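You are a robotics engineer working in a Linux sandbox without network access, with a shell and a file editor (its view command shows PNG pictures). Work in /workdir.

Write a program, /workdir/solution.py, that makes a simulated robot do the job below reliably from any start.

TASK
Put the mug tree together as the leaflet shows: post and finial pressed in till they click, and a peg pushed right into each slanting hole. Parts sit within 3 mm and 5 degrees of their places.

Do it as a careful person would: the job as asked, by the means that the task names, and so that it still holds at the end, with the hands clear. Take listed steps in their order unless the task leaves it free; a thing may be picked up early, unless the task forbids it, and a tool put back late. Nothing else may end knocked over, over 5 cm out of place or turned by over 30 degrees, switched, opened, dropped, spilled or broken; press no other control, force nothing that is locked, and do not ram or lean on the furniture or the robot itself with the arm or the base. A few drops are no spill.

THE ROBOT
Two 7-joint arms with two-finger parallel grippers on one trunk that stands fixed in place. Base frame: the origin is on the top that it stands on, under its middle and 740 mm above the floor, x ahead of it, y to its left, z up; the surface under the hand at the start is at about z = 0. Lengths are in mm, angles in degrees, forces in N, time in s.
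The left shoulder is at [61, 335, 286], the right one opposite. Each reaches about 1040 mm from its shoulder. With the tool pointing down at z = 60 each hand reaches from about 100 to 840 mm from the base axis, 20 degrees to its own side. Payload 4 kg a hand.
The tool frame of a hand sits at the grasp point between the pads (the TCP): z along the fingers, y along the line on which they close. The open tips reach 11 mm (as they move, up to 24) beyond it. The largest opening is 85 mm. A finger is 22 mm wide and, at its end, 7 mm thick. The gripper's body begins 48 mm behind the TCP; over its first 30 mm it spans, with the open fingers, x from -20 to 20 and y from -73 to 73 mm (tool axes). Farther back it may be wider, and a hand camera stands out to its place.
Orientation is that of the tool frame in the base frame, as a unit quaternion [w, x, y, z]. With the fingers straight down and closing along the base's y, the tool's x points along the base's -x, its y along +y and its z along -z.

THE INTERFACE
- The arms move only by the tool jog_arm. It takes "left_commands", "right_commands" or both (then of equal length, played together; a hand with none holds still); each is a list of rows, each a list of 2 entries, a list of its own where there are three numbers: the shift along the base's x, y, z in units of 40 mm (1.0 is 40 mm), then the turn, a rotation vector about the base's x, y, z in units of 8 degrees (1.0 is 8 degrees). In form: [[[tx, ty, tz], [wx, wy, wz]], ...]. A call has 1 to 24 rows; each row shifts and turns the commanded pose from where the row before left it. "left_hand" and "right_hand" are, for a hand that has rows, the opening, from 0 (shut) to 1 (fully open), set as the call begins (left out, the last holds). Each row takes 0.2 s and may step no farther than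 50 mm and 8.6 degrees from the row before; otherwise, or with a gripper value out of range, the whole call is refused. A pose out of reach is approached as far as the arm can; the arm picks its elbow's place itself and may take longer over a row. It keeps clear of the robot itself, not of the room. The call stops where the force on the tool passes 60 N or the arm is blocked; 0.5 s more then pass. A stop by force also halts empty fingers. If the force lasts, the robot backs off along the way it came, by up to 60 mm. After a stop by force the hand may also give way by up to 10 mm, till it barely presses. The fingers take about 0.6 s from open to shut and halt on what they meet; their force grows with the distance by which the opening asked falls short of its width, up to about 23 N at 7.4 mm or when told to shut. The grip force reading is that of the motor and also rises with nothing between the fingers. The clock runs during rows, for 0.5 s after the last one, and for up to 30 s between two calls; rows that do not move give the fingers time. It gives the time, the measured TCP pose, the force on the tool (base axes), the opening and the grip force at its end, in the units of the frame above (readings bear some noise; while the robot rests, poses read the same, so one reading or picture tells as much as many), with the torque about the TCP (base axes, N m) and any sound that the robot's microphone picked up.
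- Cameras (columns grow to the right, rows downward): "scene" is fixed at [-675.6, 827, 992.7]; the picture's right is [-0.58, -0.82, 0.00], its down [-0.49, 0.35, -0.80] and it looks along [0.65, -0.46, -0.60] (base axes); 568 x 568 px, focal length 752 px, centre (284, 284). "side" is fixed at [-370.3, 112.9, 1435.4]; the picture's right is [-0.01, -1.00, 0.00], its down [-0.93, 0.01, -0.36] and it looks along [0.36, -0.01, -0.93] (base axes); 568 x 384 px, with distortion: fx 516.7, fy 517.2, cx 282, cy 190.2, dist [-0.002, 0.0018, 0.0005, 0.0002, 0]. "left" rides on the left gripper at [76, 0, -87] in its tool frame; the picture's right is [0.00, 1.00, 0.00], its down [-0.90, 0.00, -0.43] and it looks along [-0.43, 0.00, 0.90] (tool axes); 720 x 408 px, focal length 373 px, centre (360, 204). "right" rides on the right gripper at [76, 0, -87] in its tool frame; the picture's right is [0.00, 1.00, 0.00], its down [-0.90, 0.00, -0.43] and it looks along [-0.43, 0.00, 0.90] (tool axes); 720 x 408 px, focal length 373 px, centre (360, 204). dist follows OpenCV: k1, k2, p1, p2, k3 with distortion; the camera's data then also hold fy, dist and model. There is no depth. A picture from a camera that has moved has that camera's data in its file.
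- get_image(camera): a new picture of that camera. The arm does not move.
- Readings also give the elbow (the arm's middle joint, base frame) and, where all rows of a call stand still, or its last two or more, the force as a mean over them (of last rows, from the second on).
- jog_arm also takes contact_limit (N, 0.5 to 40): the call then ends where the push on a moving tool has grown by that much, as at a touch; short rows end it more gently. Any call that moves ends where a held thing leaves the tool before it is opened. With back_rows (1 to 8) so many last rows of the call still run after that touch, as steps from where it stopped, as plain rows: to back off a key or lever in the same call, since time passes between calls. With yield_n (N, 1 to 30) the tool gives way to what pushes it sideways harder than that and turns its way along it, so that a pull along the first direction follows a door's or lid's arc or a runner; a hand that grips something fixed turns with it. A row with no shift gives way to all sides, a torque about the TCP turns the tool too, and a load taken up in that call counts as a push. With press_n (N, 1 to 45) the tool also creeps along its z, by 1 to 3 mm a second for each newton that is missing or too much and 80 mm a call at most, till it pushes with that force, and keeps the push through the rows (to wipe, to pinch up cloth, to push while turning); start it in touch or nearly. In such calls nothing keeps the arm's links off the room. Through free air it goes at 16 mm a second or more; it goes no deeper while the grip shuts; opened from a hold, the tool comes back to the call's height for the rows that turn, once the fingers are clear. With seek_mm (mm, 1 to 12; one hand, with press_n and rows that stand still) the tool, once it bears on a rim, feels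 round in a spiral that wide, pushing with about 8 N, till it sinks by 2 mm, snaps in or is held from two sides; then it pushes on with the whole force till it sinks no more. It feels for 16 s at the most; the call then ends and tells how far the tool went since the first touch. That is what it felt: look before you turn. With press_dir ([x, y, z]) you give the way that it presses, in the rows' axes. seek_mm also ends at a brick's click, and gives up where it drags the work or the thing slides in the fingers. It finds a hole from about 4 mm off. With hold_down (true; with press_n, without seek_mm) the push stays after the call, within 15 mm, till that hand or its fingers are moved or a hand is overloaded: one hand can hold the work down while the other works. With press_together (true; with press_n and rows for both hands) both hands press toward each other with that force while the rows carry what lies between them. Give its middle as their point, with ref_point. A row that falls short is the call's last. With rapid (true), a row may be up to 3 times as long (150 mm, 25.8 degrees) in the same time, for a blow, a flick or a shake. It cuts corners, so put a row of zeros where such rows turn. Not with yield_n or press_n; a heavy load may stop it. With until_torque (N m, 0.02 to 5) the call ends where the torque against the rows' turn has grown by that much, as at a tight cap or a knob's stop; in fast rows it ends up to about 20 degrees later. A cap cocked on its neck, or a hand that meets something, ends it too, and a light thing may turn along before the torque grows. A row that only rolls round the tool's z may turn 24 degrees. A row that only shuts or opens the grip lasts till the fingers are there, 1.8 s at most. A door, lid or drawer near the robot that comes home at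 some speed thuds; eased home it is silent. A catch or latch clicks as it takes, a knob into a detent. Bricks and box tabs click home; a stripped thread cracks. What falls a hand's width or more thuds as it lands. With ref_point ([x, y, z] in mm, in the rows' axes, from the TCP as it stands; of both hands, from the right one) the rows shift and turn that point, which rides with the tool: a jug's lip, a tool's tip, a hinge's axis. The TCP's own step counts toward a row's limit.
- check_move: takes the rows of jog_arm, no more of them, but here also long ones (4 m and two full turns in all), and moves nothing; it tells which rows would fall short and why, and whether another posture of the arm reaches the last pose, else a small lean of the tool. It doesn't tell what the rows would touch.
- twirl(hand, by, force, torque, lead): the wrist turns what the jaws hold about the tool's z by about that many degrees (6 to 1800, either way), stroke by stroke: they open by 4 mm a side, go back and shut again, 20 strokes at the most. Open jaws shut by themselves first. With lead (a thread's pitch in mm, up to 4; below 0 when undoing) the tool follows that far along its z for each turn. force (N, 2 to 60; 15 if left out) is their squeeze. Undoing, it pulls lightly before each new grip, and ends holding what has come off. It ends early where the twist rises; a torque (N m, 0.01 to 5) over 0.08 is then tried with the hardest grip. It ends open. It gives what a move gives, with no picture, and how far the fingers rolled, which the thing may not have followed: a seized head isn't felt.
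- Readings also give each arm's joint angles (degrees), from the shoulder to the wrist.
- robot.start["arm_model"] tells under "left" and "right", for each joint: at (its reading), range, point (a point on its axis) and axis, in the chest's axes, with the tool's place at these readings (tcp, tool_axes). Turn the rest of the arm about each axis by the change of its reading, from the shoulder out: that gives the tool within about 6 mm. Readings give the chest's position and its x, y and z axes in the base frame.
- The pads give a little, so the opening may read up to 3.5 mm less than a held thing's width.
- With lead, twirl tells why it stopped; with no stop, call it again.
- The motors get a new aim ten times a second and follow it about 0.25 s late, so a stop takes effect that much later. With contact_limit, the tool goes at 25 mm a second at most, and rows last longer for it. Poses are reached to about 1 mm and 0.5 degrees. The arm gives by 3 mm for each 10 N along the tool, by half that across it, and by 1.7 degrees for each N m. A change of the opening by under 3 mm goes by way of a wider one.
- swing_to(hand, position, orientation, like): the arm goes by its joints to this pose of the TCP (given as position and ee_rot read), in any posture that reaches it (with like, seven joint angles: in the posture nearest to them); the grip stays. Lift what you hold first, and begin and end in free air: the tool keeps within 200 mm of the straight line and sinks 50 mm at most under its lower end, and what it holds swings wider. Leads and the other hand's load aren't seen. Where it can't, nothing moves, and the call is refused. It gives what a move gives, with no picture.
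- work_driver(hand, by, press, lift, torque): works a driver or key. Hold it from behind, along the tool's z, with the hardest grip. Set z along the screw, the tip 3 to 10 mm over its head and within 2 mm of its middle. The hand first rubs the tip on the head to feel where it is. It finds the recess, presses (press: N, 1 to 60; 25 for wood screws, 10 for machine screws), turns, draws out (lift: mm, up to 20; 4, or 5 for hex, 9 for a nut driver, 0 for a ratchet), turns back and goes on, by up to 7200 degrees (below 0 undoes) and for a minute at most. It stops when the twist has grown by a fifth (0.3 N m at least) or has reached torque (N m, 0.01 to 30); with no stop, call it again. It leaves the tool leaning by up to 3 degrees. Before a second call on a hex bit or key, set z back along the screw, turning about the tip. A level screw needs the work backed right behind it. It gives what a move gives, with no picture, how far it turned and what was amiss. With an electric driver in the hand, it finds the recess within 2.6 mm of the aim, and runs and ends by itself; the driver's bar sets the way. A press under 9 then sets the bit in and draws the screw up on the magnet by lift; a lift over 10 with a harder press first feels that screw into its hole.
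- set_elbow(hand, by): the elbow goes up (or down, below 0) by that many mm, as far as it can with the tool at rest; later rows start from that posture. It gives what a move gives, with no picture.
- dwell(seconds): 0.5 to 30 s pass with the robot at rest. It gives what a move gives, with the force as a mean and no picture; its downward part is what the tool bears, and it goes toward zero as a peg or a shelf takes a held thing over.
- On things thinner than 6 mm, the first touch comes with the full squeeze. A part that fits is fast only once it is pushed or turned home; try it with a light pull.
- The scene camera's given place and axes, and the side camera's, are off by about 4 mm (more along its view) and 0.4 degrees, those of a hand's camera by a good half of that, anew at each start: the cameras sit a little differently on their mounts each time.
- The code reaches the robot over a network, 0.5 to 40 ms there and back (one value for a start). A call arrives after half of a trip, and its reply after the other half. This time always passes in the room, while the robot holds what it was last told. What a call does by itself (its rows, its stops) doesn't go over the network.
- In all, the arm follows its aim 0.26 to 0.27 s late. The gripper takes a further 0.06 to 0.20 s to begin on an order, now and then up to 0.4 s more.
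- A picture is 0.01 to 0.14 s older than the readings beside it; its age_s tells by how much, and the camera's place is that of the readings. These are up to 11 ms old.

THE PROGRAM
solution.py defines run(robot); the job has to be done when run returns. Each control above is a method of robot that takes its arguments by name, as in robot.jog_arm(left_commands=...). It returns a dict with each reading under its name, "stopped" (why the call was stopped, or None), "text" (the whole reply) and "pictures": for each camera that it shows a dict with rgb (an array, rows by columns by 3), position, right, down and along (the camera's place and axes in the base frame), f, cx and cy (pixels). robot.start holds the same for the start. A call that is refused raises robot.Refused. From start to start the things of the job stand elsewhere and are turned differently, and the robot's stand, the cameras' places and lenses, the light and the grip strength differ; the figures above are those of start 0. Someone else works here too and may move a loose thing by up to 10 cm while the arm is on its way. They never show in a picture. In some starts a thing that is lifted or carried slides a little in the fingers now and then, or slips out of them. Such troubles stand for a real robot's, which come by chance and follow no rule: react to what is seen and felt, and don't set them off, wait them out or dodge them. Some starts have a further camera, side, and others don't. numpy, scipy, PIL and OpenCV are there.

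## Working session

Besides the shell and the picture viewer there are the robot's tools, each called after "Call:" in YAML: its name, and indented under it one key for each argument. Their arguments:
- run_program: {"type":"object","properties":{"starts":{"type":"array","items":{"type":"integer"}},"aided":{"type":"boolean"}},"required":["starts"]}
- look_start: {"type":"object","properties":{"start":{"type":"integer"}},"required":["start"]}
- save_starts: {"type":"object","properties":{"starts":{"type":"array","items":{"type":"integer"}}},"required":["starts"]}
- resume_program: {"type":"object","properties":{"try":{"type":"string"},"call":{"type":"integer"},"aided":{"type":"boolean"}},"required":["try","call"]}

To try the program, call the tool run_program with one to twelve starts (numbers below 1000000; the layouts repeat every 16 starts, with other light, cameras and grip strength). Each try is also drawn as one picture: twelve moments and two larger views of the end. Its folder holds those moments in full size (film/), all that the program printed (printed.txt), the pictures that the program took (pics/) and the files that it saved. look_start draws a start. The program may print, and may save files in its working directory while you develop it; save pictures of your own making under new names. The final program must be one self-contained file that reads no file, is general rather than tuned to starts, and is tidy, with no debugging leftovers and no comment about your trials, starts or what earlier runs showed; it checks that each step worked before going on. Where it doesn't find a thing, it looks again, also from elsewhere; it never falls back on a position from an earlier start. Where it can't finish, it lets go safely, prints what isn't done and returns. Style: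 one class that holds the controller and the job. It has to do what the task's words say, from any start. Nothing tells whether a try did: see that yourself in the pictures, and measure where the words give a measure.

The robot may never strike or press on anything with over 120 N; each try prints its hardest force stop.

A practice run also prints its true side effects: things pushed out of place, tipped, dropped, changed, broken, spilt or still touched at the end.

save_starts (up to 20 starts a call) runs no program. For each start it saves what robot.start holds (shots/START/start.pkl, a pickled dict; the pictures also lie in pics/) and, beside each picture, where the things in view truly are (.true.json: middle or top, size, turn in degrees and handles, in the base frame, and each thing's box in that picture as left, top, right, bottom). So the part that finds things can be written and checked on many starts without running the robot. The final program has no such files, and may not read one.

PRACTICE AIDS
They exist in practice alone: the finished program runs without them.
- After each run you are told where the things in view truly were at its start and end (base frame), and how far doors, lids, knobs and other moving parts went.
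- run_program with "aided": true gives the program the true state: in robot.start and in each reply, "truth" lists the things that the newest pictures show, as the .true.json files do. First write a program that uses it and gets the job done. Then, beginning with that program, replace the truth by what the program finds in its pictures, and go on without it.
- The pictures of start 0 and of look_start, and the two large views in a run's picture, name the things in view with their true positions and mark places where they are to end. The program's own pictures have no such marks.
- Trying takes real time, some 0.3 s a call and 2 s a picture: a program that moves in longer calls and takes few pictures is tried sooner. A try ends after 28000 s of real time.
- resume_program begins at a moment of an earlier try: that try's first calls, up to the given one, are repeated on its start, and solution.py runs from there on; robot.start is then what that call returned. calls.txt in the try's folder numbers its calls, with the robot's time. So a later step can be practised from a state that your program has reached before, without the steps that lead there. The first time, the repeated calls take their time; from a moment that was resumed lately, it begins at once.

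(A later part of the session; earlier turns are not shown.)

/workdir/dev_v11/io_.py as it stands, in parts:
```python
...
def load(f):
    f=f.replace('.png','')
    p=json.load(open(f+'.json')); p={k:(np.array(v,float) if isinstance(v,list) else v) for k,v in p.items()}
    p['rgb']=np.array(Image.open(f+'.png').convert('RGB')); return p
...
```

View /tmp/cl.png

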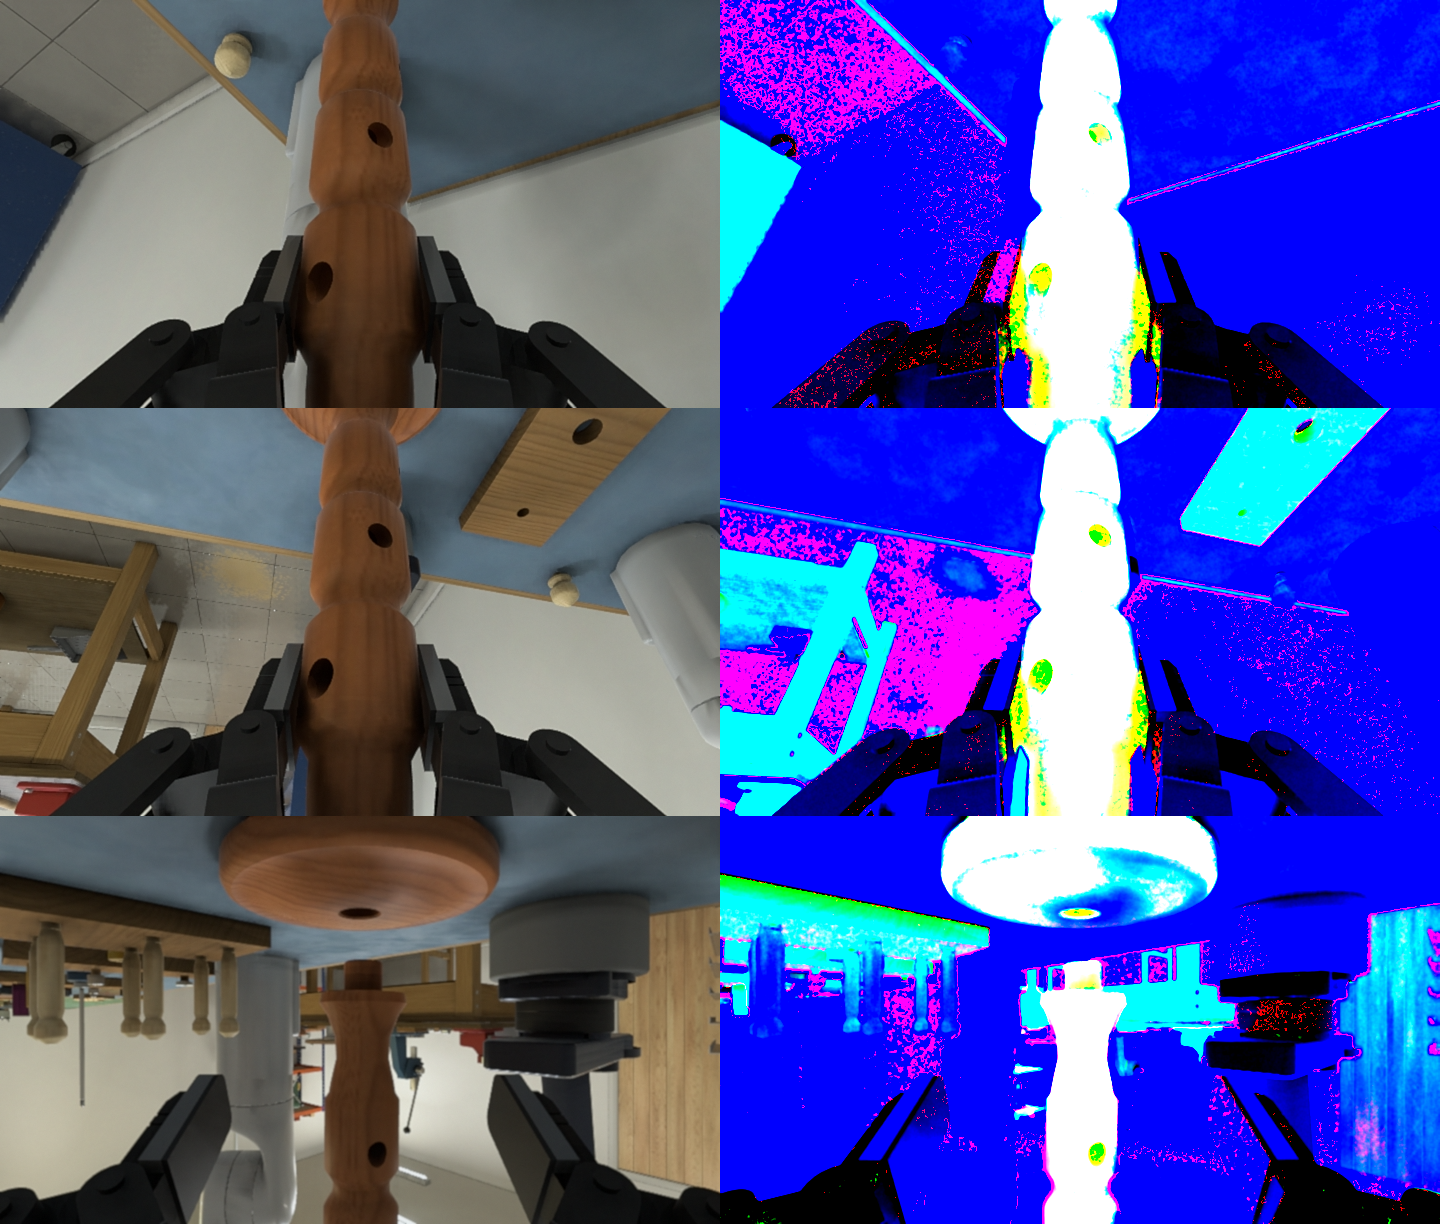

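```bash
cd /workdir && python3 - <<'EOF'
import numpy as np
v=np.load('/tmp/v86.npy')
for y in (60,75,85,92,104,110):
    print(y,' '.join(f"{v[y,x,0]:.2f}/{v[y,x,1]:.0f}" for x in range(260,480,20)))
print(v[104,380,2:],v[40,360,2:])
EOF
for d in runs/04[3457]_start*; do echo -n "$(basename $d) "; grep -E "fit[0-9]+ \[[0-9]+, [0-9]+\] (foot|tree)" $d/log.txt | awk '{for(i=1;i<=NF;i++) if($i=="share"){split($(i+1),a,"/"); if($4=="foot"){f=f" "a[1]} else if(m==""||a[1]<m) m=a[1]}} END{print "tree min",m,"foot",f}' | cut -c1-120; done
```

```text
60 0.54/52 0.56/48 0.62/45 0.61/47 0.62/47 0.57/51 0.52/50 0.42/58 0.39/60 0.43/60 0.39/59
75 0.55/48 0.56/49 0.60/48 0.56/50 0.54/51 0.49/52 0.38/61 0.30/71 0.40/59 0.45/56 0.46/57
85 0.53/48 0.55/46 0.54/50 0.50/52 0.36/62 0.30/66 0.27/70 0.26/71 0.33/64 0.45/54 0.41/55
92 0.45/55 0.50/48 0.50/51 0.40/57 0.30/68 0.42/61 0.24/73 0.26/70 0.33/61 0.42/55 0.31/66
104 0.22/-137 0.22/81 0.41/54 0.39/55 0.31/62 0.29/62 0.25/63 0.29/63 0.30/63 0.12/101 0.23/-138
110 0.32/36 0.23/-134 0.08/172 0.29/63 0.31/58 0.30/59 0.30/58 0.24/69 0.12/-160 0.20/-137 0.23/-136
[151.90553  120.0805    98.934494] [97.4265   62.76024  40.344265]
043_start100 tree min 0.72 foot  0.76 0.55 0.56 0.55 0.55 0.59 0.55
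043_start101 tree min 0.64 foot  0.93 0.67 0.66 0.66 0.66 0.67 0.67 0.68 0.66 0.67
043_start102 tree min 0.71 foot  0.59 0.61 0.61 0.59 0.61 0.61 0.61 0.61 0.62 0.51 0.50 0.53 0.51 0.52 0.49 0.52 0.52 0.50
043_start105 tree min 0.60 foot  0.94 0.82
043_start107 tree min 0.63 foot  0.47 0.48 0.46 0.46 0.48 0.49 0.49 0.48 0.46 0.48 0.48 0.47 0.48 0.48 0.49 0.48 0.48 0.47
043_start108 tree min 0.66 foot  0.52 0.51 0.52 0.52 0.52 0.52 0.52 0.52 0.52 0.49 0.50 0.51 0.49 0.51 0.50 0.49 0.49 0.49
043_start111 tree min 0.63 foot  0.74 0.72 0.73 0.72 0.73 0.74 0.75 0.73 0.74 0.60 0.60 0.60 0.59 0.61 0.60 0.59 0.60 0.60
043_start115 tree min 0.71 foot  0.82 0.72 0.71 0.71 0.68 0.72 0.69 0.73 0.70 0.69
044_start103 tree min 0.68 foot  0.75 0.75 0.75 0.75 0.76 0.78 0.76 0.76 0.76 0.56 0.55 0.55 0.57 0.57 0.56 0.56 0.55 0.55
044_start104 tree min 0.71 foot  0.73 0.56
044_start106 tree min 0.58 foot  0.70 0.70 0.71 0.71 0.70 0.70 0.68 0.69 0.69 0.56 0.52 0.55 0.53 0.52 0.52 0.50 0.52 0.51
044_start109 tree min 0.70 foot  0.52 0.43 0.43 0.43 0.42 0.43 0.42 0.43 0.43 0.42
044_start110 tree min 0.64 foot  0.52 0.51 0.52 0.51 0.52 0.51 0.51 0.51 0.48 0.41 0.42 0.41 0.41 0.41 0.42 0.41 0.41 0.39
044_start112 tree min 0.71 foot  0.61 0.61 0.61 0.60 0.60 0.57 0.63 0.53 0.59 0.52 0.52 0.52 0.53 0.52 0.52 0.51 0.50 0.50
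044_start113 tree min 0.54 foot  0.73 0.73 0.73 0.72 0.74 0.71 0.74 0.73 0.73 0.54 0.54 0.53 0.54 0.54 0.53 0.54 0.54 0.54
044_start114 tree min 0.62 foot  0.78 0.68 0.68 0.65 0.65 0.66 0.67 0.67 0.66 0.65
045_start117 tree min 0.62 foot  0.85 0.57 0.58 0.57 0.57 0.56 0.57 0.57 0.57 0.55
045_start121 tree min 0.69 foot  0.96 0.81
045_start123 tree min 0.63 foot  0.46 0.47 0.46 0.47 0.46 0.46 0.44 0.46 0.48 0.48 0.47 0.45 0.47 0.45 0.47 0.47 0.46 0.48
045_start127 tree min 0.69 foot  0.73 0.73 0.73 0.73 0.72 0.72 0.75 0.72 0.73 0.62 0.61 0.62 0.62 0.61 0.62 0.62 0.60 0.60
045_start131 tree min 0.63 foot  0.74 0.74 0.76 0.59 0.59 0.58 0.61 0.60 0.62 0.60 0.60 0.62
045_start137 tree min 0.21 foot  0.95 0.81 0.81 0.81 0.81 0.81 0.81 0.81 0.80 0.81
045_start143 tree min 0.24 foot  0.72 0.70 0.73 0.72 0.74 0.73 0.74 0.73 0.73 0.61 0.61 0.61 0.59 0.60 0.62 0.63 0.62 0.62
045_start147 tree min 0.68 foot  0.86 0.70
047_start20004 tree min 0.62 foot  0.75 0.75 0.74 0.74 0.76 0.73 0.75 0.75 0.74 0.56 0.56 0.56 0.56 0.57 0.56 0.57 0.57 0.56
047_start20005 tree min 0.65 foot  0.86 0.62
047_start20006 tree min 0.65 foot  0.26 0.28 0.27 0.27 0.30 0.28 0.28 0.26 0.26 0.31 0.31 0.30 0.31 0.30 0.32 0.32 0.34 0.32 0.29 0.30 
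047_start20007 tree min 0.67 foot  0.70 0.70 0.70 0.71 0.69 0.71 0.69 0.70 0.72 0.54 0.52 0.53 0.52 0.52 0.53 0.54 0.52 0.51
047_start20009 tree min 0.70 foot  0.89 0.77
047_start20015 tree min 0.49 foot  0.73 0.72 0.73 0.72 0.74 0.73 0.74 0.72 0.74 0.61 0.61 0.63 0.61 0.59 0.62 0.61 0.62 0.61
047_start20016 tree min 0.70 foot  0.60 0.59 0.60 0.58 0.60 0.62 0.60 0.58 0.61 0.48
047_start20017 tree min 0.75 foot  0.75 0.54 0.56 0.55 0.55 0.53 0.55 0.55 0.53 0.54
047_start20018 tree min 0.63 foot  0.74 0.74 0.74 0.76 0.74 0.73 0.74 0.73 0.75 0.55 0.55 0.57 0.58 0.56 0.59 0.57 0.56 0.60
047_start20019 tree min 0.61 foot  0.90 0.68 0.68 0.67 0.70 0.72 0.70 0.72 0.74 0.73
047_start20027 tree min 0.69 foot  0.49 0.50 0.49 0.50 0.49 0.51 0.49 0.50 0.50 0.51
047_start20030 tree min 0.68 foot  0.53 0.54 0.52 0.52 0.53 0.51 0.52 0.53 0.50 0.47 0.48 0.49 0.47 0.48 0.47 0.48 0.46 0.48
```

```bash
cd /workdir && cat dev/job.py
```

```text
    # ---------------------------------------------------------------- looking round

    def free_hands(self):
        return [hand for hand in HANDS if hand not in self.held]

    def overview(self, hand, middle, spread, height, views):
        """A view of the table from high up near some y, from a place unlike those of the earlier views."""
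        eyes = self.random.uniform((100, -spread, height), (400, spread, height + 80), (250, 3)) + middle * Y
        targets = (0.4 * eyes[:, 1:2] + 0.6 * middle) * Y + (180, 310)[len(views) % 2] * X
        ups = map(bearing, self.random.uniform(0, 360, len(eyes)))
        tools = np.array(list(map(viewpoint, eyes, targets, ups)))
        apart = cdist(eyes, [(0, 0, 0)] + [view['given'][:3, 3] for view in views]).min(1)
        self.go_to_any(hand, tools, abs(tools[:, 0, 1]) - np.minimum(apart, 250) / 150, 'look over the table')
        return self.look(hand)

    def watch(self, hand, target, axis, distance, views, sweep=np.zeros((0, 4))):
        """A view of an axis from its side, out of line with some views and clear of what the other hand will sweep."""
        ways = np.array([bearing(angle, rise) for angle in range(0, 360, 15) for rise in (8, 20, 33, 46, 60)])
        sights = np.insert(target + np.linspace(25, distance, 16)[:, None] * ways[:, None], 3, 0, 2)
        standing = np.vstack([self.arm_balls(self.other(hand), empty=True), *map(self.stand_balls, HANDS)])
        skip = ['tree'] if np.hypot(*(target - self.tree[:3, 3])[:2]) < BARREL else []
        clear = self.room(sights, standing, skip) > 8
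        ways, hidden_later = ways[clear], self.room(sights, sweep, skip)[clear] < 8
        earlier = np.reshape([view['given'][:3, 3] - target for view in views], (-1, 3))
        in_line = (unit(np.cross(axis, ways)) @ unit(np.cross(axis, earlier)).T) ** 6
        penalties = 2 * (ways @ axis) ** 2 + ways[:, 2] ** 2 + 3 * in_line.sum(1) + 3 * hidden_later
        extras = np.array([0, 70, 160, 280])
        tools = [viewpoint(target + (distance + extra) * way, target, up) for way in ways for extra in extras
                 for up in (Z, -Z, np.cross(Z, way), np.cross(way, Z))]
        partner = np.vstack([self.arm_balls(self.other(hand), empty=True), sweep])
        joints, costs = self.rate(hand, np.reshape(tools, (-1, 1, 4, 4)), self.riders(hand), 15, (), partner)
        costs += np.add.outer(penalties, extras.repeat(4) / 150).ravel()
        if np.isfinite(costs).any():
            self.swing_to_best(hand, joints, costs, 'watch from the side')
        return self.look(hand)

    def inspect(self):
        """Look the tree over from several sides, and take stock of what sits well in its holes."""
        views, middle = [], self.tree[:3, 3] + 160 * Z
        for hand in (2 * self.free_hands())[:2]:
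            for _ in range(2 if self.done - {'post'} else 1):
                views.append(self.watch(hand, middle, Z, 280, views))
            self.park(hand)
        self.locate_tree(views, 180, learn=True)
        asides = [self.aside(step, frame) for step in PEG_STEPS if (frame := self.in_hole(views, step)) is not None]
        if len(asides) > 3:
            self.tree = self.tree @ rigid(turn(Z, -np.mean(asides) / np.cos(np.radians(SLANT))))
        for step in list(STEPS)[1:]:
            self.judge(step, self.in_hole(views, step))

    def survey(self):
        """Find the foot and all loose parts afresh, and map what is in the way."""
        views, middle, inspected = [], 0, False
        if self.tree is None:
            views = [self.overview(hand, self.arms[hand]['points'][0, 1], 30, 560, []) for hand in HANDS]
            foot = self.find_foot(views, self.chart(views)[1])
            self.tree = None if foot is None else rigid(at=foot)
        for name in self.loose.keys() - PEG_STEPS:
            self.forget(name)
        for offset in (0, 0, 350, -350):
            middle = middle if self.tree is None else self.tree[1, 3]
            for hand in self.free_hands():
                self.park(self.other(hand))
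                for _ in range(4):
                    views.append(self.overview(hand, middle + offset, 330, 440, views))
            self.park(hand)
            heights, ground = self.chart(views)
            if (foot := self.find_foot(views, ground)) is None:
                continue
            self.set_tree(pose(foot, Z, None if self.tree is None else self.tree[:3, 0]))
            self.locate_tree(views, learn=True)
            if 'post' in self.done and not inspected:
                self.inspect()
            elif not inspected and (frame := self.in_hole(views, 'post')) is not None:
                self.note('post', POST, frame)
            inspected = True
            complete = self.find_parts(views, ground)
            self.set_relief(heights)
            self.fence_verges()
            if complete:
                return
        if not inspected:
            raise RuntimeError('the foot is not to be found')

    # ---------------------------------------------------------------- picking up

    def insertions(self, step, hold, tree=None):
        """Tracks that bring a part from some way out into a step's hole and draw back, at each turn about its axis."""
        tools = [spun(place, np.arange(FACET / 2, 360, FACET)) @ hold
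                 for place in (self.hole(step, tree) @ rigid(at=FAR * Z), self.seat(step, tree))]
        return np.stack(tools + [backed(tools[-1])], 1)

    def rate_insertions(self, hand, step, hold, width, tracks=None):
        """Postures and costs for such tracks, with the other arm taken to be out of the way."""
        balls, tracks = STEPS[step]['shape']['balls'], self.insertions(step, hold) if tracks is None else tracks
        outside = carry(np.linalg.inv(hold), balls[balls[:, 2] > STEPS[step]['depth'] + 25])
        own = np.vstack([hand_balls(width + 20), outside])
        return self.rate(hand, tracks, own, 3, [step], self.elbow_room(self.other(hand)))

    def plan_pick(self, hand, step, name, onward):
        """Ways for a hand to take a part for a step; onward keeps the cost of putting it in with each grasp."""
        shape, frame, plans = STEPS[step]['shape'], self.loose[name]['frame'], []
        upright = name == step or frame[2, 2] > 0.95
        if not upright and any(np.linalg.norm(self.centre(name) - place) < 25 for place in self.missed):
            return plans
        partner = (self.elbow_room if name == step else self.arm_balls)(self.other(hand))
        frames = spun(frame, np.arange(0, 360, FACET if upright else 6))
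        frames = frames[upright | (abs(frames[:, 2, 1]) < 0.72)]
        tilts, lift = abs(frames[:, 2, 1]) * (not upright), LIFT * (frame[:3, 2] if upright else Z) * (name != step)
        for hold, width, cost in shape['standing' if upright else 'lying']:
            if len(plans) > 7 and min(plan['cost'] for plan in plans) < cost + 7:
                break
            opening, tools, key = width + (20 if upright else 9), frames @ hold, (hand, hold.tobytes())
            own = np.vstack([hand_balls(opening), hand_balls(width)[:12]])
            last = self.rolled(step, self.seat(step), frames) @ hold if name == step else shifted(tools, lift)
            joints, costs = self.rate(hand, np.stack([backed(tools), tools, last], 1), own, 1, [name], partner, give=5)
            costs += tilts * 130 / width
            if np.isinf(costs[best := costs.argmin()]):
                continue
            if key not in onward:
                onward[key] = 0 if name == step else self.rate_insertions(hand, step, hold, width)[1].min()
            cost += costs[best] + min(onward[key], 10 if upright else 5)
            plans.append(dict(name=name, shape=shape, hand=hand, grasp=hold, width=width, opening=opening, lift=lift,
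                              frame=frames[best], joints=joints[best], cost=cost, chances=1 + np.isfinite(onward[key])))
        return plans

    def choose(self, step):
        """Ways to take a part for a step, the best first; if there is none, a fallen part is pushed into the open."""
        names = [name for name in self.loose.keys() - STEPS if self.loose[name]['shape'] is STEPS[step]['shape']]
        names, onward = [step] if step in self.loose else sorted(names), {}
        plans = [plan for hand in HANDS for name in names for plan in self.plan_pick(hand, step, name, onward)]
        if plans:
            return sorted(plans, key=lambda plan: plan['cost'])
        self.missed = []
        for name in names:
            if name != step and self.loose[name]['frame'][2, 2] < 0.95:
                with suppress(RuntimeError):
                    self.shove(name)
                    break
        raise RuntimeError(f'no part for the {step} was within sight and reach')

    def fetch(self, step):
        """Take a part for a step with the hand that can best put it in; gives that hand."""
        plans = self.choose(step)
        hand = plans[0]['hand']
        plans = [plan for plan in plans if plan['hand'] == hand]
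        self.missed.append(self.centre(plans[0]['name']))
        self.grip(hand, plans[0]['opening'])
        joints, costs = [plan['joints'] for plan in plans], [plan['cost'] for plan in plans]
        plan = plans[self.swing_to_best(hand, joints, costs, f'take the {step}')]
        if plan['name'] == step:
            places = np.array([plan['frame'], *self.rolled(step, self.seat(step), plan['frame'][None])])
            views = self.watch_hole(hand, step, places @ plan['grasp'], plan['opening'])
            self.locate_tree(views)
            frame = self.in_hole(views, step)
        else:
            middle = rigid(at=self.centre(plan['name']))
            (frame,), (share,) = self.fit(self.past_tree([self.look(hand)]),
                                          [body(plan['shape'], plan['frame'], middle, (3, 3, 0.7, 0.7, 0.7, 2))])
            frame = frame if share > 0.35 else None
        if frame is None:
            raise RuntimeError(f"the {plan['shape']['name']} is not where it was")
        frame = pose(frame[:3, 3], frame[:3, 2], plan['frame'][:3, 0])
        self.take(hand, frame @ plan['grasp'], plan['width'], plan['opening'], plan['shape']['name'])
        hold = np.linalg.inv(frame) @ self.tool(hand)
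        self.held[hand] = dict(plan, grasp=hold, taken=hold)
        self.forget(plan['name'])
        self.missed.pop()
        if plan['name'] != step:
            self.jog(hand, shifted(self.aim[hand], 0.35 * plan['lift']), step=5)
            self.jog(hand, shifted(self.aim[hand], 0.65 * plan['lift']), step=15)
            self.measure(hand, [self.look(hand)])
        return hand

    def take(self, hand, tool, width, opening, what):
        """Go in to a pose along the fingers, and close them there on something of this width."""
        try:
            self.jog(hand, backed(tool), **{hand + '_hand': opening / 85})
            self.jog(hand, tool, step=10, contact_limit=8)
            if self.now['stopped']:
                self.shift(hand, -1.5 * tool[:3, 2])
            if abs(self.grip(hand, 0) - width + 1) > 4:
                raise RuntimeError(f'the fingers missed the {what}')
        except RuntimeError:
            self.release(hand, opening)
            raise

    def carried(self, hand):
        return self.tool(hand) @ np.linalg.inv(self.held[hand]['grasp'])

    def off_pads(self, hand, frame):
        """By how much the held part, if it were at this pose, would miss the pads."""
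        shape, opening = self.held[hand]['shape'], self.opening(hand)
        heights = np.arange(shape['length'])
        x, _, z = carry(np.linalg.inv(self.tool(hand)) @ frame, heights[:, None] * Z).T
        beside = np.maximum(np.abs([x, z - tip_reach(opening) + 19]) - [[11], [19]], 0)
        return max(0, (np.hypot(np.hypot(*beside), opening / 2) - girth(shape, heights)).min())

    def measure(self, hand, views, tilt=None, hasty=False):
        """See how the part sits between the fingers; given a doubt of the tree's tilt, also how the tree stands."""
        part, before, clear, fits = self.held[hand], self.carried(hand), self.past_tree(views), []
        taken = self.tool(hand) @ np.linalg.inv(part['taken'])
        slips = [(shifted(taken, -slip * Z), 1.5) for slip in (0, 7, -7, 14, -14, 21, 28)]
        for frame, widen in [(before, 0.5), (before, 4)] + slips:
            guess = body(part['shape'], frame, self.tool(hand), (2.5, 0.7, 2.5, 1.5, 5, 1.5))
            bodies = [self.search(clear, dict(guess, views=clear), widen, int(100 + 120 * widen))[0]]
            frames, shares = self.fit(views, bodies + ([self.tree_body(tilt)] if tilt else []), (5, 3, 1.5, 0.8))
            shift, spin = np.linalg.norm(gap(before, frames[0]), axis=1)
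            fits.append((shares[0] - self.off_pads(hand, frames[0]) / 10 - (shift + spin) / 400, frames, shares))
            if hasty or fits[-1][0] > 0.66:
                break
        _, frames, shares = max(fits, key=lambda fit: fit[0])
        if shares[0] < 0.3:
            raise RuntimeError(f"the {part['shape']['name']} is not to be seen in the hand")
        part['grasp'] = np.linalg.inv(pose(frames[0][:3, 3], frames[0][:3, 2], before[:3, 0])) @ self.tool(hand)
        if tilt:
            if shares[1] < 0.3:
                raise RuntimeError('the tree is not where it was')
            self.set_tree(frames[1])

    def lanes(self, name):
        """Shifts along the table by which a fallen part can be pushed, and how much room it has after each."""
        balls, along = self.balls[name], self.loose[name]['frame'][:3, 2] * (1, 1, 0)
        ways = along * self.random.choice((-1, 1), (500, 1))
        ways += self.random.normal(0, 1, (500, 3)) * self.random.choice((0.1, 2), (500, 1))
        shifts = unit(ways * (1, 1, 0)) * self.random.uniform(20, 100, (500, 1))
        path = balls + np.multiply.outer(np.linspace(0, 1, 7), np.insert(shifts, 3, 0, 1))[:, :, None]
        stands, skip = np.vstack([self.stand_balls(hand) for hand in HANDS]), [name, 'table']
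        room = self.room(path, stands, skip)
        above = self.room(path[-1, :, :, None] + np.outer((0, 40, 80), (0, 0, 1, 0.3)), stands, skip)
        inland = path[-1, :, :, 0].min(1) > min(balls[:, 0].min(), 20) - 1
        keep = inland & (room.min(0) > min(room[0, 0], 0) - 3)
        return shifts[keep], above[keep].clip(-10, 30).mean(1)

    def shove(self, name):
        """Push a fallen part that is hard to take out into the open, with the shut fingers."""
        (shifts, openness), own, count = self.lanes(name), hand_balls(0), 6000
        if not len(shifts):
            raise RuntimeError(f'the {name} is boxed in')
        lane, aside = self.random.integers(len(shifts), size=count), self.random.uniform(-9, 9, (count, 1))
        ways, centre, balls = unit(shifts[lane]), self.centre(name), self.balls[name]
        run_up = 2 + balls[:, 3].max() / 3
        tools = nudge(self.random.normal(0, 30, (count, 6)) * (0, 0, 0, 1, 1, 0))
        tools = tools @ spun(pose(0 * Z, -Z), self.random.uniform(0, 360, count))
        tools[:, :3, 3] = centre - 160 * ways + aside * np.cross(Z, ways) - (tip_reach(0) - 4) * tools[:, :3, 2]
        low = carry(tools, own) @ (0, 0, 1, -1)
        tools[:, 2, 3] += max(3, centre[2] - 5) - low.min(1)
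        for _ in range(8):
            tips = carry(tools, own[own[:, 2] > -20]).reshape(-1, 4)
            gaps = (cdist(tips[:, :3], balls[:, :3]) - balls[:, 3] - tips[:, 3:]).reshape(count, -1).min(1)
            tools[:, :3, 3] += (gaps[:, None] - run_up) * ways
        pushes = np.hstack([shifts[lane] + run_up * ways, 0 * ways])
        moves = [nudge(share * pushes) @ tools for share in np.linspace(0, 1, 6)]
        tracks = np.stack([backed(tools), *moves, backed(moves[-1])], 1)
        along = ways @ self.loose[name]['frame'][:3, 2]
        penalties = 4 * along ** 2 * (1 - along ** 2) + abs(aside[:, 0]) / 10 + tools[:, 2, 2] - openness[lane] / 6
        usable = np.flatnonzero((gaps < run_up + 2) & (own[low.argmin(1), 2] > 10))
        for chunk, hand in itertools.product(np.array_split(usable[np.argsort(penalties[usable])], 12), HANDS):
            joints, costs = self.rate(hand, tracks[chunk], own, 1, [name, 'table'])
            if np.isfinite(costs).any():
                self.grip(hand, 0)
                track = tracks[chunk[self.swing_to_best(hand, joints, costs + penalties[chunk], f'push the {name}')]]
                try:
                    self.jog(hand, track[1], step=10, contact_limit=6)
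                    return self.lead(hand, track[-2], step=10, contact_limit=6)
                finally:
                    self.release(hand, 0)
        raise RuntimeError(f'the {name} is out of reach')

    def lay_down(self, hand):
        """Lay the held part on an open spot of the table, where either hand can take it afresh."""
        own, part = self.riders(hand), self.held[hand]
        spots = self.tree[:3, 3] + self.random.uniform((-20, -300, 0), (220, 300, 0), (1200, 3))
        pitches = self.random.choice((0, 0, 15), len(spots))
        tools = np.array([pose(spot, bearing(self.random.uniform(0, 360), pitch), way * Z) @ part['grasp']
                          for spot, pitch, way in zip(spots, pitches, itertools.cycle((1, -1)))])
        tools[:, 2, 3] += 1 - (carry(tools, own) @ (0, 0, 1, -1)).min(1)
        tracks = np.stack([shifted(tools, LIFT * Z), tools, backed(tools)], 1)
        joints, costs = self.rate(hand, tracks, own, 25, ['table'])
        costs += pitches / 15 + tools[:, 2, 2] + abs(spots[:, 1] - self.tree[1, 3]) / 300
        self.lead(hand, tools[self.swing_to_best(hand, joints, costs, 'lay the part down')], step=12, contact_limit=5)
        self.release(hand, part['opening'])

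    # ---------------------------------------------------------------- turning the tree

    def effort(self, trees, steps):
        """For poses of the bare tree, how hard the worst of some peg holes is to reach."""
        known, (hold, width, _) = self.balls, PEG['standing'][0]
        tracks = np.vstack([self.insertions(step, hold, tree) for tree in trees for step in steps])
        self.balls = {name: known[name] for name in known.keys() - STEPS} | {'tree': carry(trees[0], TRUNK['balls'])}
        costs = np.min([self.rate_insertions(hand, steps[0], hold, width, tracks)[1] for hand in HANDS], 0)
        self.balls = known
        return costs.reshape(len(trees), len(steps), -1).min(2).max(1)

    def hard_to_reach(self, step):
        """Whether to turn the tree for a peg; the bar is high once there are pegs in it, which that would shake."""
        if step in self.loose:
            return not any(self.plan_pick(hand, step, step, {}) for hand in HANDS)
        steps, bar = (PEG_STEPS, 1.4) if self.filled() == {'post'} else ([step], 3.5)
        return self.effort([self.tree], steps)[0] > bar

    def best_stand(self):
        """The turn and, if that is not enough, the shift of the tree that bring its holes within easy reach."""
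        angles, best = np.arange(-90, 90, 10), (np.inf, 0, 0 * X)
        stands = np.vstack([self.stand_balls(hand) for hand in HANDS])
        for shift in [0 * X] + [40 * bearing(angle) for angle in (0, 60, -60, 120, -120, 180)]:
            tree = shifted(self.tree, shift)
            room = self.room(carry(shifted(tree, 8 * Z), FOOT['balls']), stands, ['tree', 'table', *STEPS])
            if best[0] > 2.3 and (room > 6 or not shift.any()):
                costs = self.effort(spun(tree, angles), PEG_STEPS) + 0.3 * ((angles != 0) | shift.any())
                costs += abs(angles) / 600
                best = min(best, (costs.min(), angles[costs.argmin()], shift), key=lambda stand: stand[0])
        return best[1:]

    def turn_tree(self):
        """Lift the tree by its neck and set it down at its best stand."""
        angle, shift = self.best_stand()
        if not angle and not shift.any():
            return
        grips = spun(pose(self.tree[:3, 3] + (TOP - 2) * Z, -Z), np.arange(0, 360, 30))
        moves = [shifted(grips @ rigid(turn(Z, -share * angle)), share * shift) for share in np.linspace(0, 1, 4)]
        tracks = np.stack([backed(grips), *moves, backed(moves[-1])], 1)
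        rated = {hand: self.rate(hand, tracks, hand_balls(44), 3, ['tree']) for hand in self.free_hands()}
        hand = min(rated, key=lambda hand: rated[hand][1].min())
        self.grip(hand, 44)
        first = grips[self.swing_to_best(hand, *rated[hand], 'turn the tree')]
        self.locate_tree([self.look(hand)])
        self.take(hand, rigid(first[:3, :3], self.tree[:3, 3] + (TOP - 2) * Z), 29, 44, 'neck of the post')
        hold, raised = np.linalg.inv(self.tool(hand)) @ self.tree, shifted(self.aim[hand], 4 * Z)
        try:
            self.jog(hand, raised, shifted(raised @ rigid(turn(Z, -angle)), shift), step=18)
            self.shift(hand, -5 * Z, step=2)
            self.set_tree(self.tool(hand) @ hold)
        finally:
            self.release(hand, 44)
        self.inspect()

    # ---------------------------------------------------------------- putting in

    @staticmethod
    def rolled(step, place, frames):
        """A place in or before a step's hole at the rolls nearest to those of some poses; a peg has an edge down."""
        x = frames[:, :3, 0] @ place[:3, :3]
        rolls = np.degrees(np.arctan2(x[:, 1], x[:, 0]))
        return spun(place, FACET * ((rolls + 4) // FACET + 0.5) if step in PEG_STEPS else rolls)

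    def holding_at(self, hand, step, place):
        """The nearest tool pose that has the held part at such a place."""
        return self.rolled(step, place, self.carried(hand)[None])[0] @ self.held[hand]['grasp']

    def lined_up(self, hand, step, out):
        """The tool pose that has the part so far before its hole; a peg is aimed high, whence it slides down in."""
        return self.holding_at(hand, step, self.hole(step) @ rigid(at=(0.4 * (step in PEG_STEPS), 0, out)))

    def watch_hole(self, hand, step, goals, opening):
        """Set the other camera where it sees from the side how a hand goes through some poses; gives both views."""
        own, hole, tools = self.look(hand), self.hole(step), np.array([*goals, backed(goals[-1])])
        links = self.link_balls(hand, self.converge(hand, [self.joints(hand)] * len(tools), tools)[0])[1]
        sweep = np.vstack([*links, *carry(tools, hand_balls(opening))])
        return [own, self.watch(self.other(hand), carry(hole, 25 * Z), hole[:3, 2], 190, [own], sweep)]

    def both_views(self, at_once=False):
        if not at_once:
            self.call('dwell', seconds=0.5)
        return [self.view(hand, self.robot.get_image(camera=hand)['pictures'][hand]) for hand in HANDS]

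    def offer(self, hand, step):
        """Bring the part just before its hole and line it up by sight."""
        part = self.held[hand]
        self.swing_to_best(hand, *self.rate_insertions(hand, step, part['grasp'], part['width']), f'put in the {step}')
        home = self.lined_up(hand, step, -STEPS[step]['depth'])
        self.measure(hand, self.watch_hole(hand, step, [home], part['opening']), 0.1)
        for _ in range(3):
            self.jog(hand, self.lined_up(hand, step, NEAR), step=10, contact_limit=6)
            self.measure(hand, self.both_views(), 0.1)
            shift, spin = gap(self.tool(hand), self.lined_up(hand, step, NEAR))
            if np.linalg.norm(shift) < 3 and np.linalg.norm(spin) < 2:
                break
        self.jog(hand, self.lined_up(hand, step, NEAR), step=10)

    def press(self, hand, step):
        """Press the post or the finial down; tells whether it clicked."""
        self.heard = ''
        for depth in (self.short_of(step, self.carried(hand)) + 2.5, 2, 2):
            if self.shift(hand, -depth * Z, step=3, contact_limit=12) or 'snap' in self.heard:
                break
        self.shift(hand, np.clip(self.now[hand + '_force'][2] / 2 - 1, 0, 8) * Z)
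        return 'snap' in self.heard

    def enter(self, hand, step):
        """Slide a peg half-way in; tells whether it went in, rather than push the tree before it."""
        self.jog(hand, self.lined_up(hand, step, -ENTRY), step=4)
        before = self.tree
        try:
            self.measure(hand, self.both_views(at_once=True), 1.0, hasty=True)
        except RuntimeError:
            return False
        tip, pushed = self.tip(hand, step), np.linalg.norm((self.hole(step) - self.hole(step, before))[:3, 3])
        self.set_tree(pose(self.tree[:3, 3] * (1, 1, 0), Z, self.tree[:3, 0]))
        return np.hypot(*tip[:2]) < 2.5 and tip[2] < 3 - ENTRY and pushed < 4

    def slide(self, hand, step):
        """Slide a peg home and lower it to its angle of rest, without lingering; tells whether it went in."""
        if self.tip(hand, step)[2] > 3 - ENTRY and not self.enter(hand, step):
            return False
        shares = (0.4, 1) if self.short_of(step, self.carried(hand)) > 3 else (1,)
        places = [self.rest(step, share) @ rigid(at=-0.4 * Z) for share in shares]
        self.jog(hand, *(self.holding_at(hand, step, place) for place in places), step=12)
        return True

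    def insert(self, hand, step):
        """Put the held part right into its hole and let go, drawing back and aiming anew where it catches."""
        try:
            for _ in range(5):
                if not self.inside(hand, step):
                    self.offer(hand, step)
                if (self.slide if step in PEG_STEPS else self.press)(hand, step):
                    return self.release(hand, self.held[hand]['opening'])
                self.draw_out(hand, step)
                self.locate_tree(self.both_views())
            raise RuntimeError(f'the {step} will not go in')
        except RuntimeError:
            if part := self.held.get(hand):
                if np.linalg.norm(self.tip(hand, step)) < 2 * FAR:
                    self.draw_out(hand, step)
                part['chances'] -= 1
                if part['chances'] < 1:
                    self.lay_down(hand)
            raise

    def tip(self, hand, step):
        """Where the held part's tip is, in the frame of a step's hole."""
        return carry(np.linalg.inv(self.hole(step)), self.carried(hand)[:3, 3])

    def inside(self, hand, step):
        tip = self.tip(hand, step)
        return np.hypot(*tip[:2]) < 15 and -30 < tip[2] < 0

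    def draw_out(self, hand, step):
        self.shift(hand, max(FAR - self.tip(hand, step)[2], 0) * self.hole(step)[:3, 2], step=3)

    def carry_out(self, step):
        """One step of the leaflet, from picking up its part to seeing how it sits."""
        if step in PEG_STEPS and self.hard_to_reach(step):
            self.turn_tree()
        if step in self.done:
            return
        hand = next(iter(self.held), None) or self.fetch(step)
        self.insert(hand, step)
        self.done.add(step)
        self.set_tree(self.tree)
        if step in PEG_STEPS:
            views = self.both_views()
            self.locate_tree(views)
            self.judge(step, self.in_hole(views, step), doubt=0.35)
        self.stand_back()
        if step not in PEG_STEPS or step not in self.filled() or self.done >= set(PEG_STEPS):
            self.inspect()

    # ---------------------------------------------------------------- the job

    def stand_back(self):
        """Bring both hands out of the way, keeping hold of a part that is carried."""
        for hand in HANDS:
            if self.opening(hand) < 5:
                self.grip(hand, 20)
        if self.tree is None:
            for hand in HANDS:
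                self.shift(hand, max(10, 400 - self.tool(hand)[2, 3]) * Z, step=45)
            before_stands = [self.stand_balls(hand) + (320, 0, 0, 100) for hand in HANDS]
            balls = np.vstack([*map(self.arm_balls, HANDS), *before_stands])
            low, high = (balls[:, :2] - balls[:, 3:]).min(0) - 20, (balls[:, :2] + balls[:, 3:]).max(0) + 20
            self.fence(high[0], low[1], high[1])
            return
        self.park_both()
        for hand in self.free_hands():
            if self.opening(hand) < 80:
                self.grip(hand, 85)

    def next_step(self, attempts):
        """The first step that is left, or else the first that the part in a hand is good for."""
        left = [step for step in STEPS if step not in self.done and attempts[step] < 6]
        for part in self.held.values():
            left = [step for step in left if STEPS[step]['shape'] is part['shape'] and step not in self.loose]
        return left[0] if left else None

    def assemble(self):
        setbacks, attempts = Counter(), Counter()
        while len(self.done) < len(STEPS) and max(setbacks.values(), default=0) < 10:
            try:
                self.stand_back()
                self.survey()
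                while step := self.next_step(attempts):
                    self.carry_out(step)
                    attempts[step] += 1
                break
            except (RuntimeError, ValueError, IndexError, self.robot.Refused) as failure:
                print(f'Looking again, since {failure}.')
                setbacks[len(self.done)] += 1
        for action in [partial(self.lay_down, hand) for hand in self.held] + [self.stand_back]:
            try:
                action()
            except (RuntimeError, self.robot.Refused) as failure:
                print(f'Could not clear away, since {failure}.')
        missing = [step for step in STEPS if step not in self.done]
        print(f"Not done: {', '.join(missing)}." if missing else 'The mug tree is put together.')
```

```bash
cd /workdir && for s in 137 143; do grep -n -B6 -A8 -E "tree .* share 0\.2" runs/045_start$s/log.txt | cut -c1-210; echo ----; done; cat dev/off.py | head -60
```

```text
421-  fit80 [315, 316] tree [171.2  35.3  -0. ] el 89.9 az 103.9 yaw 81.6 share 0.82/211 d [ 0.23 -0.08 -0.04 -0.03  0.08  0.  ] None
422-  tip [-0.65 -0.2   5.14] lean [ 0.01 -0.07] tree tilt [-0.02  0.08]
423-    317 jog_a l t=535.9 [91.2, 3.6, 251.7] F [0.1, 0.5, -0.1] o 14.4 q [91, 16, 1, 101, 6, 77, -104]  
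424-> slide left upper peg 1 call 317 t=535.9
425-    318 jog_a l t=537.2 [102.3, 8.5, 244.6] F [-1.2, -0.7, 1.0] o 14.4 q [90, 16, 2, 102, 6, 75, -102]  
426-  fit81 [319, 320] peg [162.7  31.7 203.8] el 31.5 az -159.4 yaw -4.9 share 0.82/159 d [-1.28  0.29  1.54  0.45  1.51 -0.45] None
427:  fit81 [319, 320] tree [171.8  35.6   0.2] el 89.7 az 50.5 yaw 81.6 share 0.21/246 d [ 0.39 -0.61  0.19  0.15  0.25  0.  ] None
428-> draw_out left upper peg 1 call 320 t=537.2
429-    321 jog_a l t=540.6 [70.9, -2.4, 266.9] F [0.1, -0.5, -1.1] o 14.4 q [93, 16, 0, 98, 6, 80, -106]  
430-  fit82 [323, 324] tree [171.3  35.   -0.1] el 89.9 az 87.4 yaw 81.6 share 0.81/192 d [-0.25 -0.16 -0.06 -0.01  0.07  0.  ] None
431-> offer left upper peg 1 call 324 t=541.6
432-  best left put in the upper peg 1 [0.79 0.89 1.86] 3 12
433-    325 swing l t=542.7 [73.3, -4.0, 266.9] F [0.8, -0.3, -0.4] o 14.4 q [90, 15, 0, 98, 3, 80, -103]  
434-  best right watch from the side [1.28 1.5  1.52] 143 1360
435-    328 swing r t=544.9 [207.7, -105.7, 286.7] F [-0.1, -0.5, -1.0] o 85.3 q [-2, 17, 2, 132, -49, 84, -25]  
----
425-  fit75 [320, 321] tree [ 203.4 -438.9    0.1] el 89.9 az -133.4 yaw -10.2 share 0.82/219 d [ 0.24  0.02  0.15  0.07 -0.05  0.  ] None
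426-  tip [0.26 0.15 4.74] lean [0.24 0.04] tree tilt [-0.06 -0.06]
427-    322 jog_a r t=540.1 [231.8, -520.1, 251.5] F [0.1, -0.3, -0.3] o 14.5 q [-43, 9, 0, 110, 4, 77, 142]  
428-> slide right upper peg 2 call 322 t=540.1
429-    323 jog_a r t=541.4 [227.5, -508.9, 243.9] F [-0.2, -0.7, 1.8] o 14.5 q [-43, 8, 0, 113, 4, 75, 141]  
430-  fit76 [324, 325] peg [ 206.5 -447.3  203.8] el 31.5 az -71.3 yaw 82.6 share 0.88/174 d [-1.24  0.09  2.19 -0.05  1.59  0.06] None
431:  fit76 [324, 325] tree [ 203.  -438.8    0.6] el 88.7 az 85.7 yaw -10.2 share 0.24/235 d [-0.44  0.06  0.58 -1.34 -0.14 -0.  ] None
432-> draw_out right upper peg 2 call 325 t=541.4
433-    326 jog_a r t=545.0 [238.8, -539.9, 265.7] F [-0.4, -0.1, 0.0] o 14.5 q [-44, 10, 1, 106, 4, 80, 144]  
434-  fit77 [328, 329] tree [ 203.4 -439.     0.1] el 89.9 az -125.4 yaw -10.2 share 0.78/198 d [-0.04 -0.09  0.09  0.05 -0.02  0.  ] None
435-> offer right upper peg 2 call 329 t=546.0
436-  best right put in the upper peg 2 [0.69 0.96 1.15] 6 12
437-    330 swing r t=547.0 [239.5, -539.2, 266.7] F [-0.1, 0.0, 0.2] o 14.5 q [-43, 8, 0, 107, 6, 78, 141]  
438-  best left watch from the side [1.96 2.23 2.3 ] 104 1328
439-    333 swing l t=549.1 [255.4, -410.0, 277.6] F [0.1, 0.5, 0.5] o 85.2 q [55, 50, -2, 68, -75, 56, -72]  
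----
import sys,glob,pickle,time,os,subprocess
sys.path.insert(0,'/workdir/dev'); sys.path.insert(0,'/workdir')
from io_ import load
from mont import mont
import numpy as np, cv2
np.set_printoptions(precision=2, suppress=True, linewidth=200)
def offline(start,*files):
    src=''.join(open('/workdir/dev/'+f+'.py').read() for f in ('head','shapes')+files)
    g={}; exec(compile(src,'src','exec'),g)
    class R: pass
    R.start=pickle.load(open(f'/workdir/shots/{start}/start.pkl','rb')); R.Refused=KeyError
    return g,g['MugTree'](R)
from scipy.spatial.transform import Rotation
class Fake:
    """kinematic stand-in"""
    class Refused(Exception): pass
    def __init__(s,start):
        import json
        s.start=pickle.load(open(f'/workdir/shots/{start}/start.pkl','rb')); s.now=dict(s.start); s.m=None
        seen={}
        for f in glob.glob(f'/workdir/shots/{start}/pics/*.true.json'):
            for t in json.load(open(f))['things']: seen[t['name'],tuple(t['centre'])]=t
        s.start['truth']=list(seen.values()); s.nswing=0
    def put(s,h,q):
        T=s.m.forward(s.m.arms[h],np.array([q]))[0][0]; x,y,z,w=Rotation.from_matrix(T[:3,:3]).as_quat()
        s.now=dict(s.now); s.now.update({h+'_position':T[:3,3].round(1).tolist(),h+'_ee_rot':[w,x,y,z],h+'_joint angles':list(q),h+'_elbow':s.m.forward(s.m.arms[h],np.array([q]))[1][0,3],'text':'','stopped':None}); s.now['time_s']+=1; return s.now
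    def swing_to(s,hand,position,orientation,like): s.nswing+=1; return s.put(hand,like)
    def dwell(s,seconds): return s.now
    def get_image(s,camera): return s.start
    def jog_arm(s,**k):
        for h in('left','right'):
            if h+'_commands' in k:
                q=np.array(s.now[h+'_joint angles'],float)[None]; T=s.m.forward(s.m.arms[h],q)[0][0]
                for t,w in k[h+'_commands']:
                    T[:3,3]+=np.array(t)*40; T[:3,:3]=Rotation.from_rotvec(np.array(w)*8,degrees=True).as_matrix()@T[:3,:3]
                    q,_=s.m.converge(h,q,T,4)
                s.put(h,q[0])
                if h+'_hand' in k: s.now[h+'_opening']=85*k[h+'_hand']
        return s.now

def overlay(s,views,crop=None,k=2):
    """pictures with the last fit's marks"""
    out=[]
    for v in views:
        im=cv2.resize(v['rgb'].astype(np.uint8),None,fx=k,fy=k,interpolation=cv2.INTER_CUBIC); allp=[]
        keep=s.mount; s.mount=s.dbg['mount']
        for _,w,m,_ in s.dbg['marks']:
            if w is not v: continue
            p=s.project(v,m['points']); ok=np.zeros(len(p),bool); ok[m['found']]=abs(m['miss'])<1.2; allp.append(p)
            for q,o in zip(p,ok): cv2.circle(im,tuple(int(round(x)) for x in ((q+0.5)*k-0.5)*16),16,(0,255,0) if o else (255,0,0),-1,cv2.LINE_AA,4)
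        s.mount=keep
        if crop and sum(map(len,allp)):
            c=(np.vstack(allp).min(0)+np.vstack(allp).max(0))/2*k; im=cv2.getRectSubPix(im,crop,tuple(c))
        out.append(im)
    return out
```

```bash
cd /workdir && cat dev/rp.py; ls shots; cat dev/edit.py; nproc
```

```text
"""replay of views from a run"""
from off import *
from t22 import looks
import gzip
class Replay:
    def __init__(s,run,start=0):
        s.run=run; s.L={L['n']:L for L in looks(run)}; s.g,s.s=offline(start,'core','see','find','job')
        s.files=sorted(f for f in glob.glob(run+'/pics/*.png') if not os.path.basename(f).startswith('000')); s.files.sort(key=lambda f:int(os.path.basename(f).split('_')[0]))
    def at(r,n):
        s,g,L=r.s,r.g,r.L[n]; s.now=L['now']; s.__dict__.update(pickle.loads(pickle.dumps(L['state'])))
        s.held={h:dict(shape=g[a.upper()],grasp=G,width=16,opening=36) for h,(a,G) in L['held'].items()}
        if s.tree is not None: s.set_tree(s.tree)
        return s
    def pic(r,n):
        k=sorted(r.L).index(n); return load(r.files[k])
    def view(r,n):
        keep=r.s.now; r.s.now=r.L[n]['now']; v=r.s.view(r.L[n]['hand'],r.pic(n)); r.s.now=keep; v['n']=n; return v
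0
1
10
11
12
13
14
15
2
3
4
5
6
7
8
9
import re
def sub(f,a,b,n=1):
    f='/workdir/dev/'+f; s=open(f).read(); assert s.count(a)>=1,(f,a); open(f,'w').write(s.replace(a,b) if n==0 else s.replace(a,b,n))
def method(f,name,new):
    f='/workdir/dev/'+f; s=open(f).read(); m=re.search(r'    def '+name+r'\(.*?(?=\n\n    (def|#|@)|\n*\Z)',s,re.S); assert m,name
    open(f,'w').write(s[:m.start()]+new.strip('\n')+s[m.end():] if new else s[:m.start()]+s[m.end()+2:])
2
```

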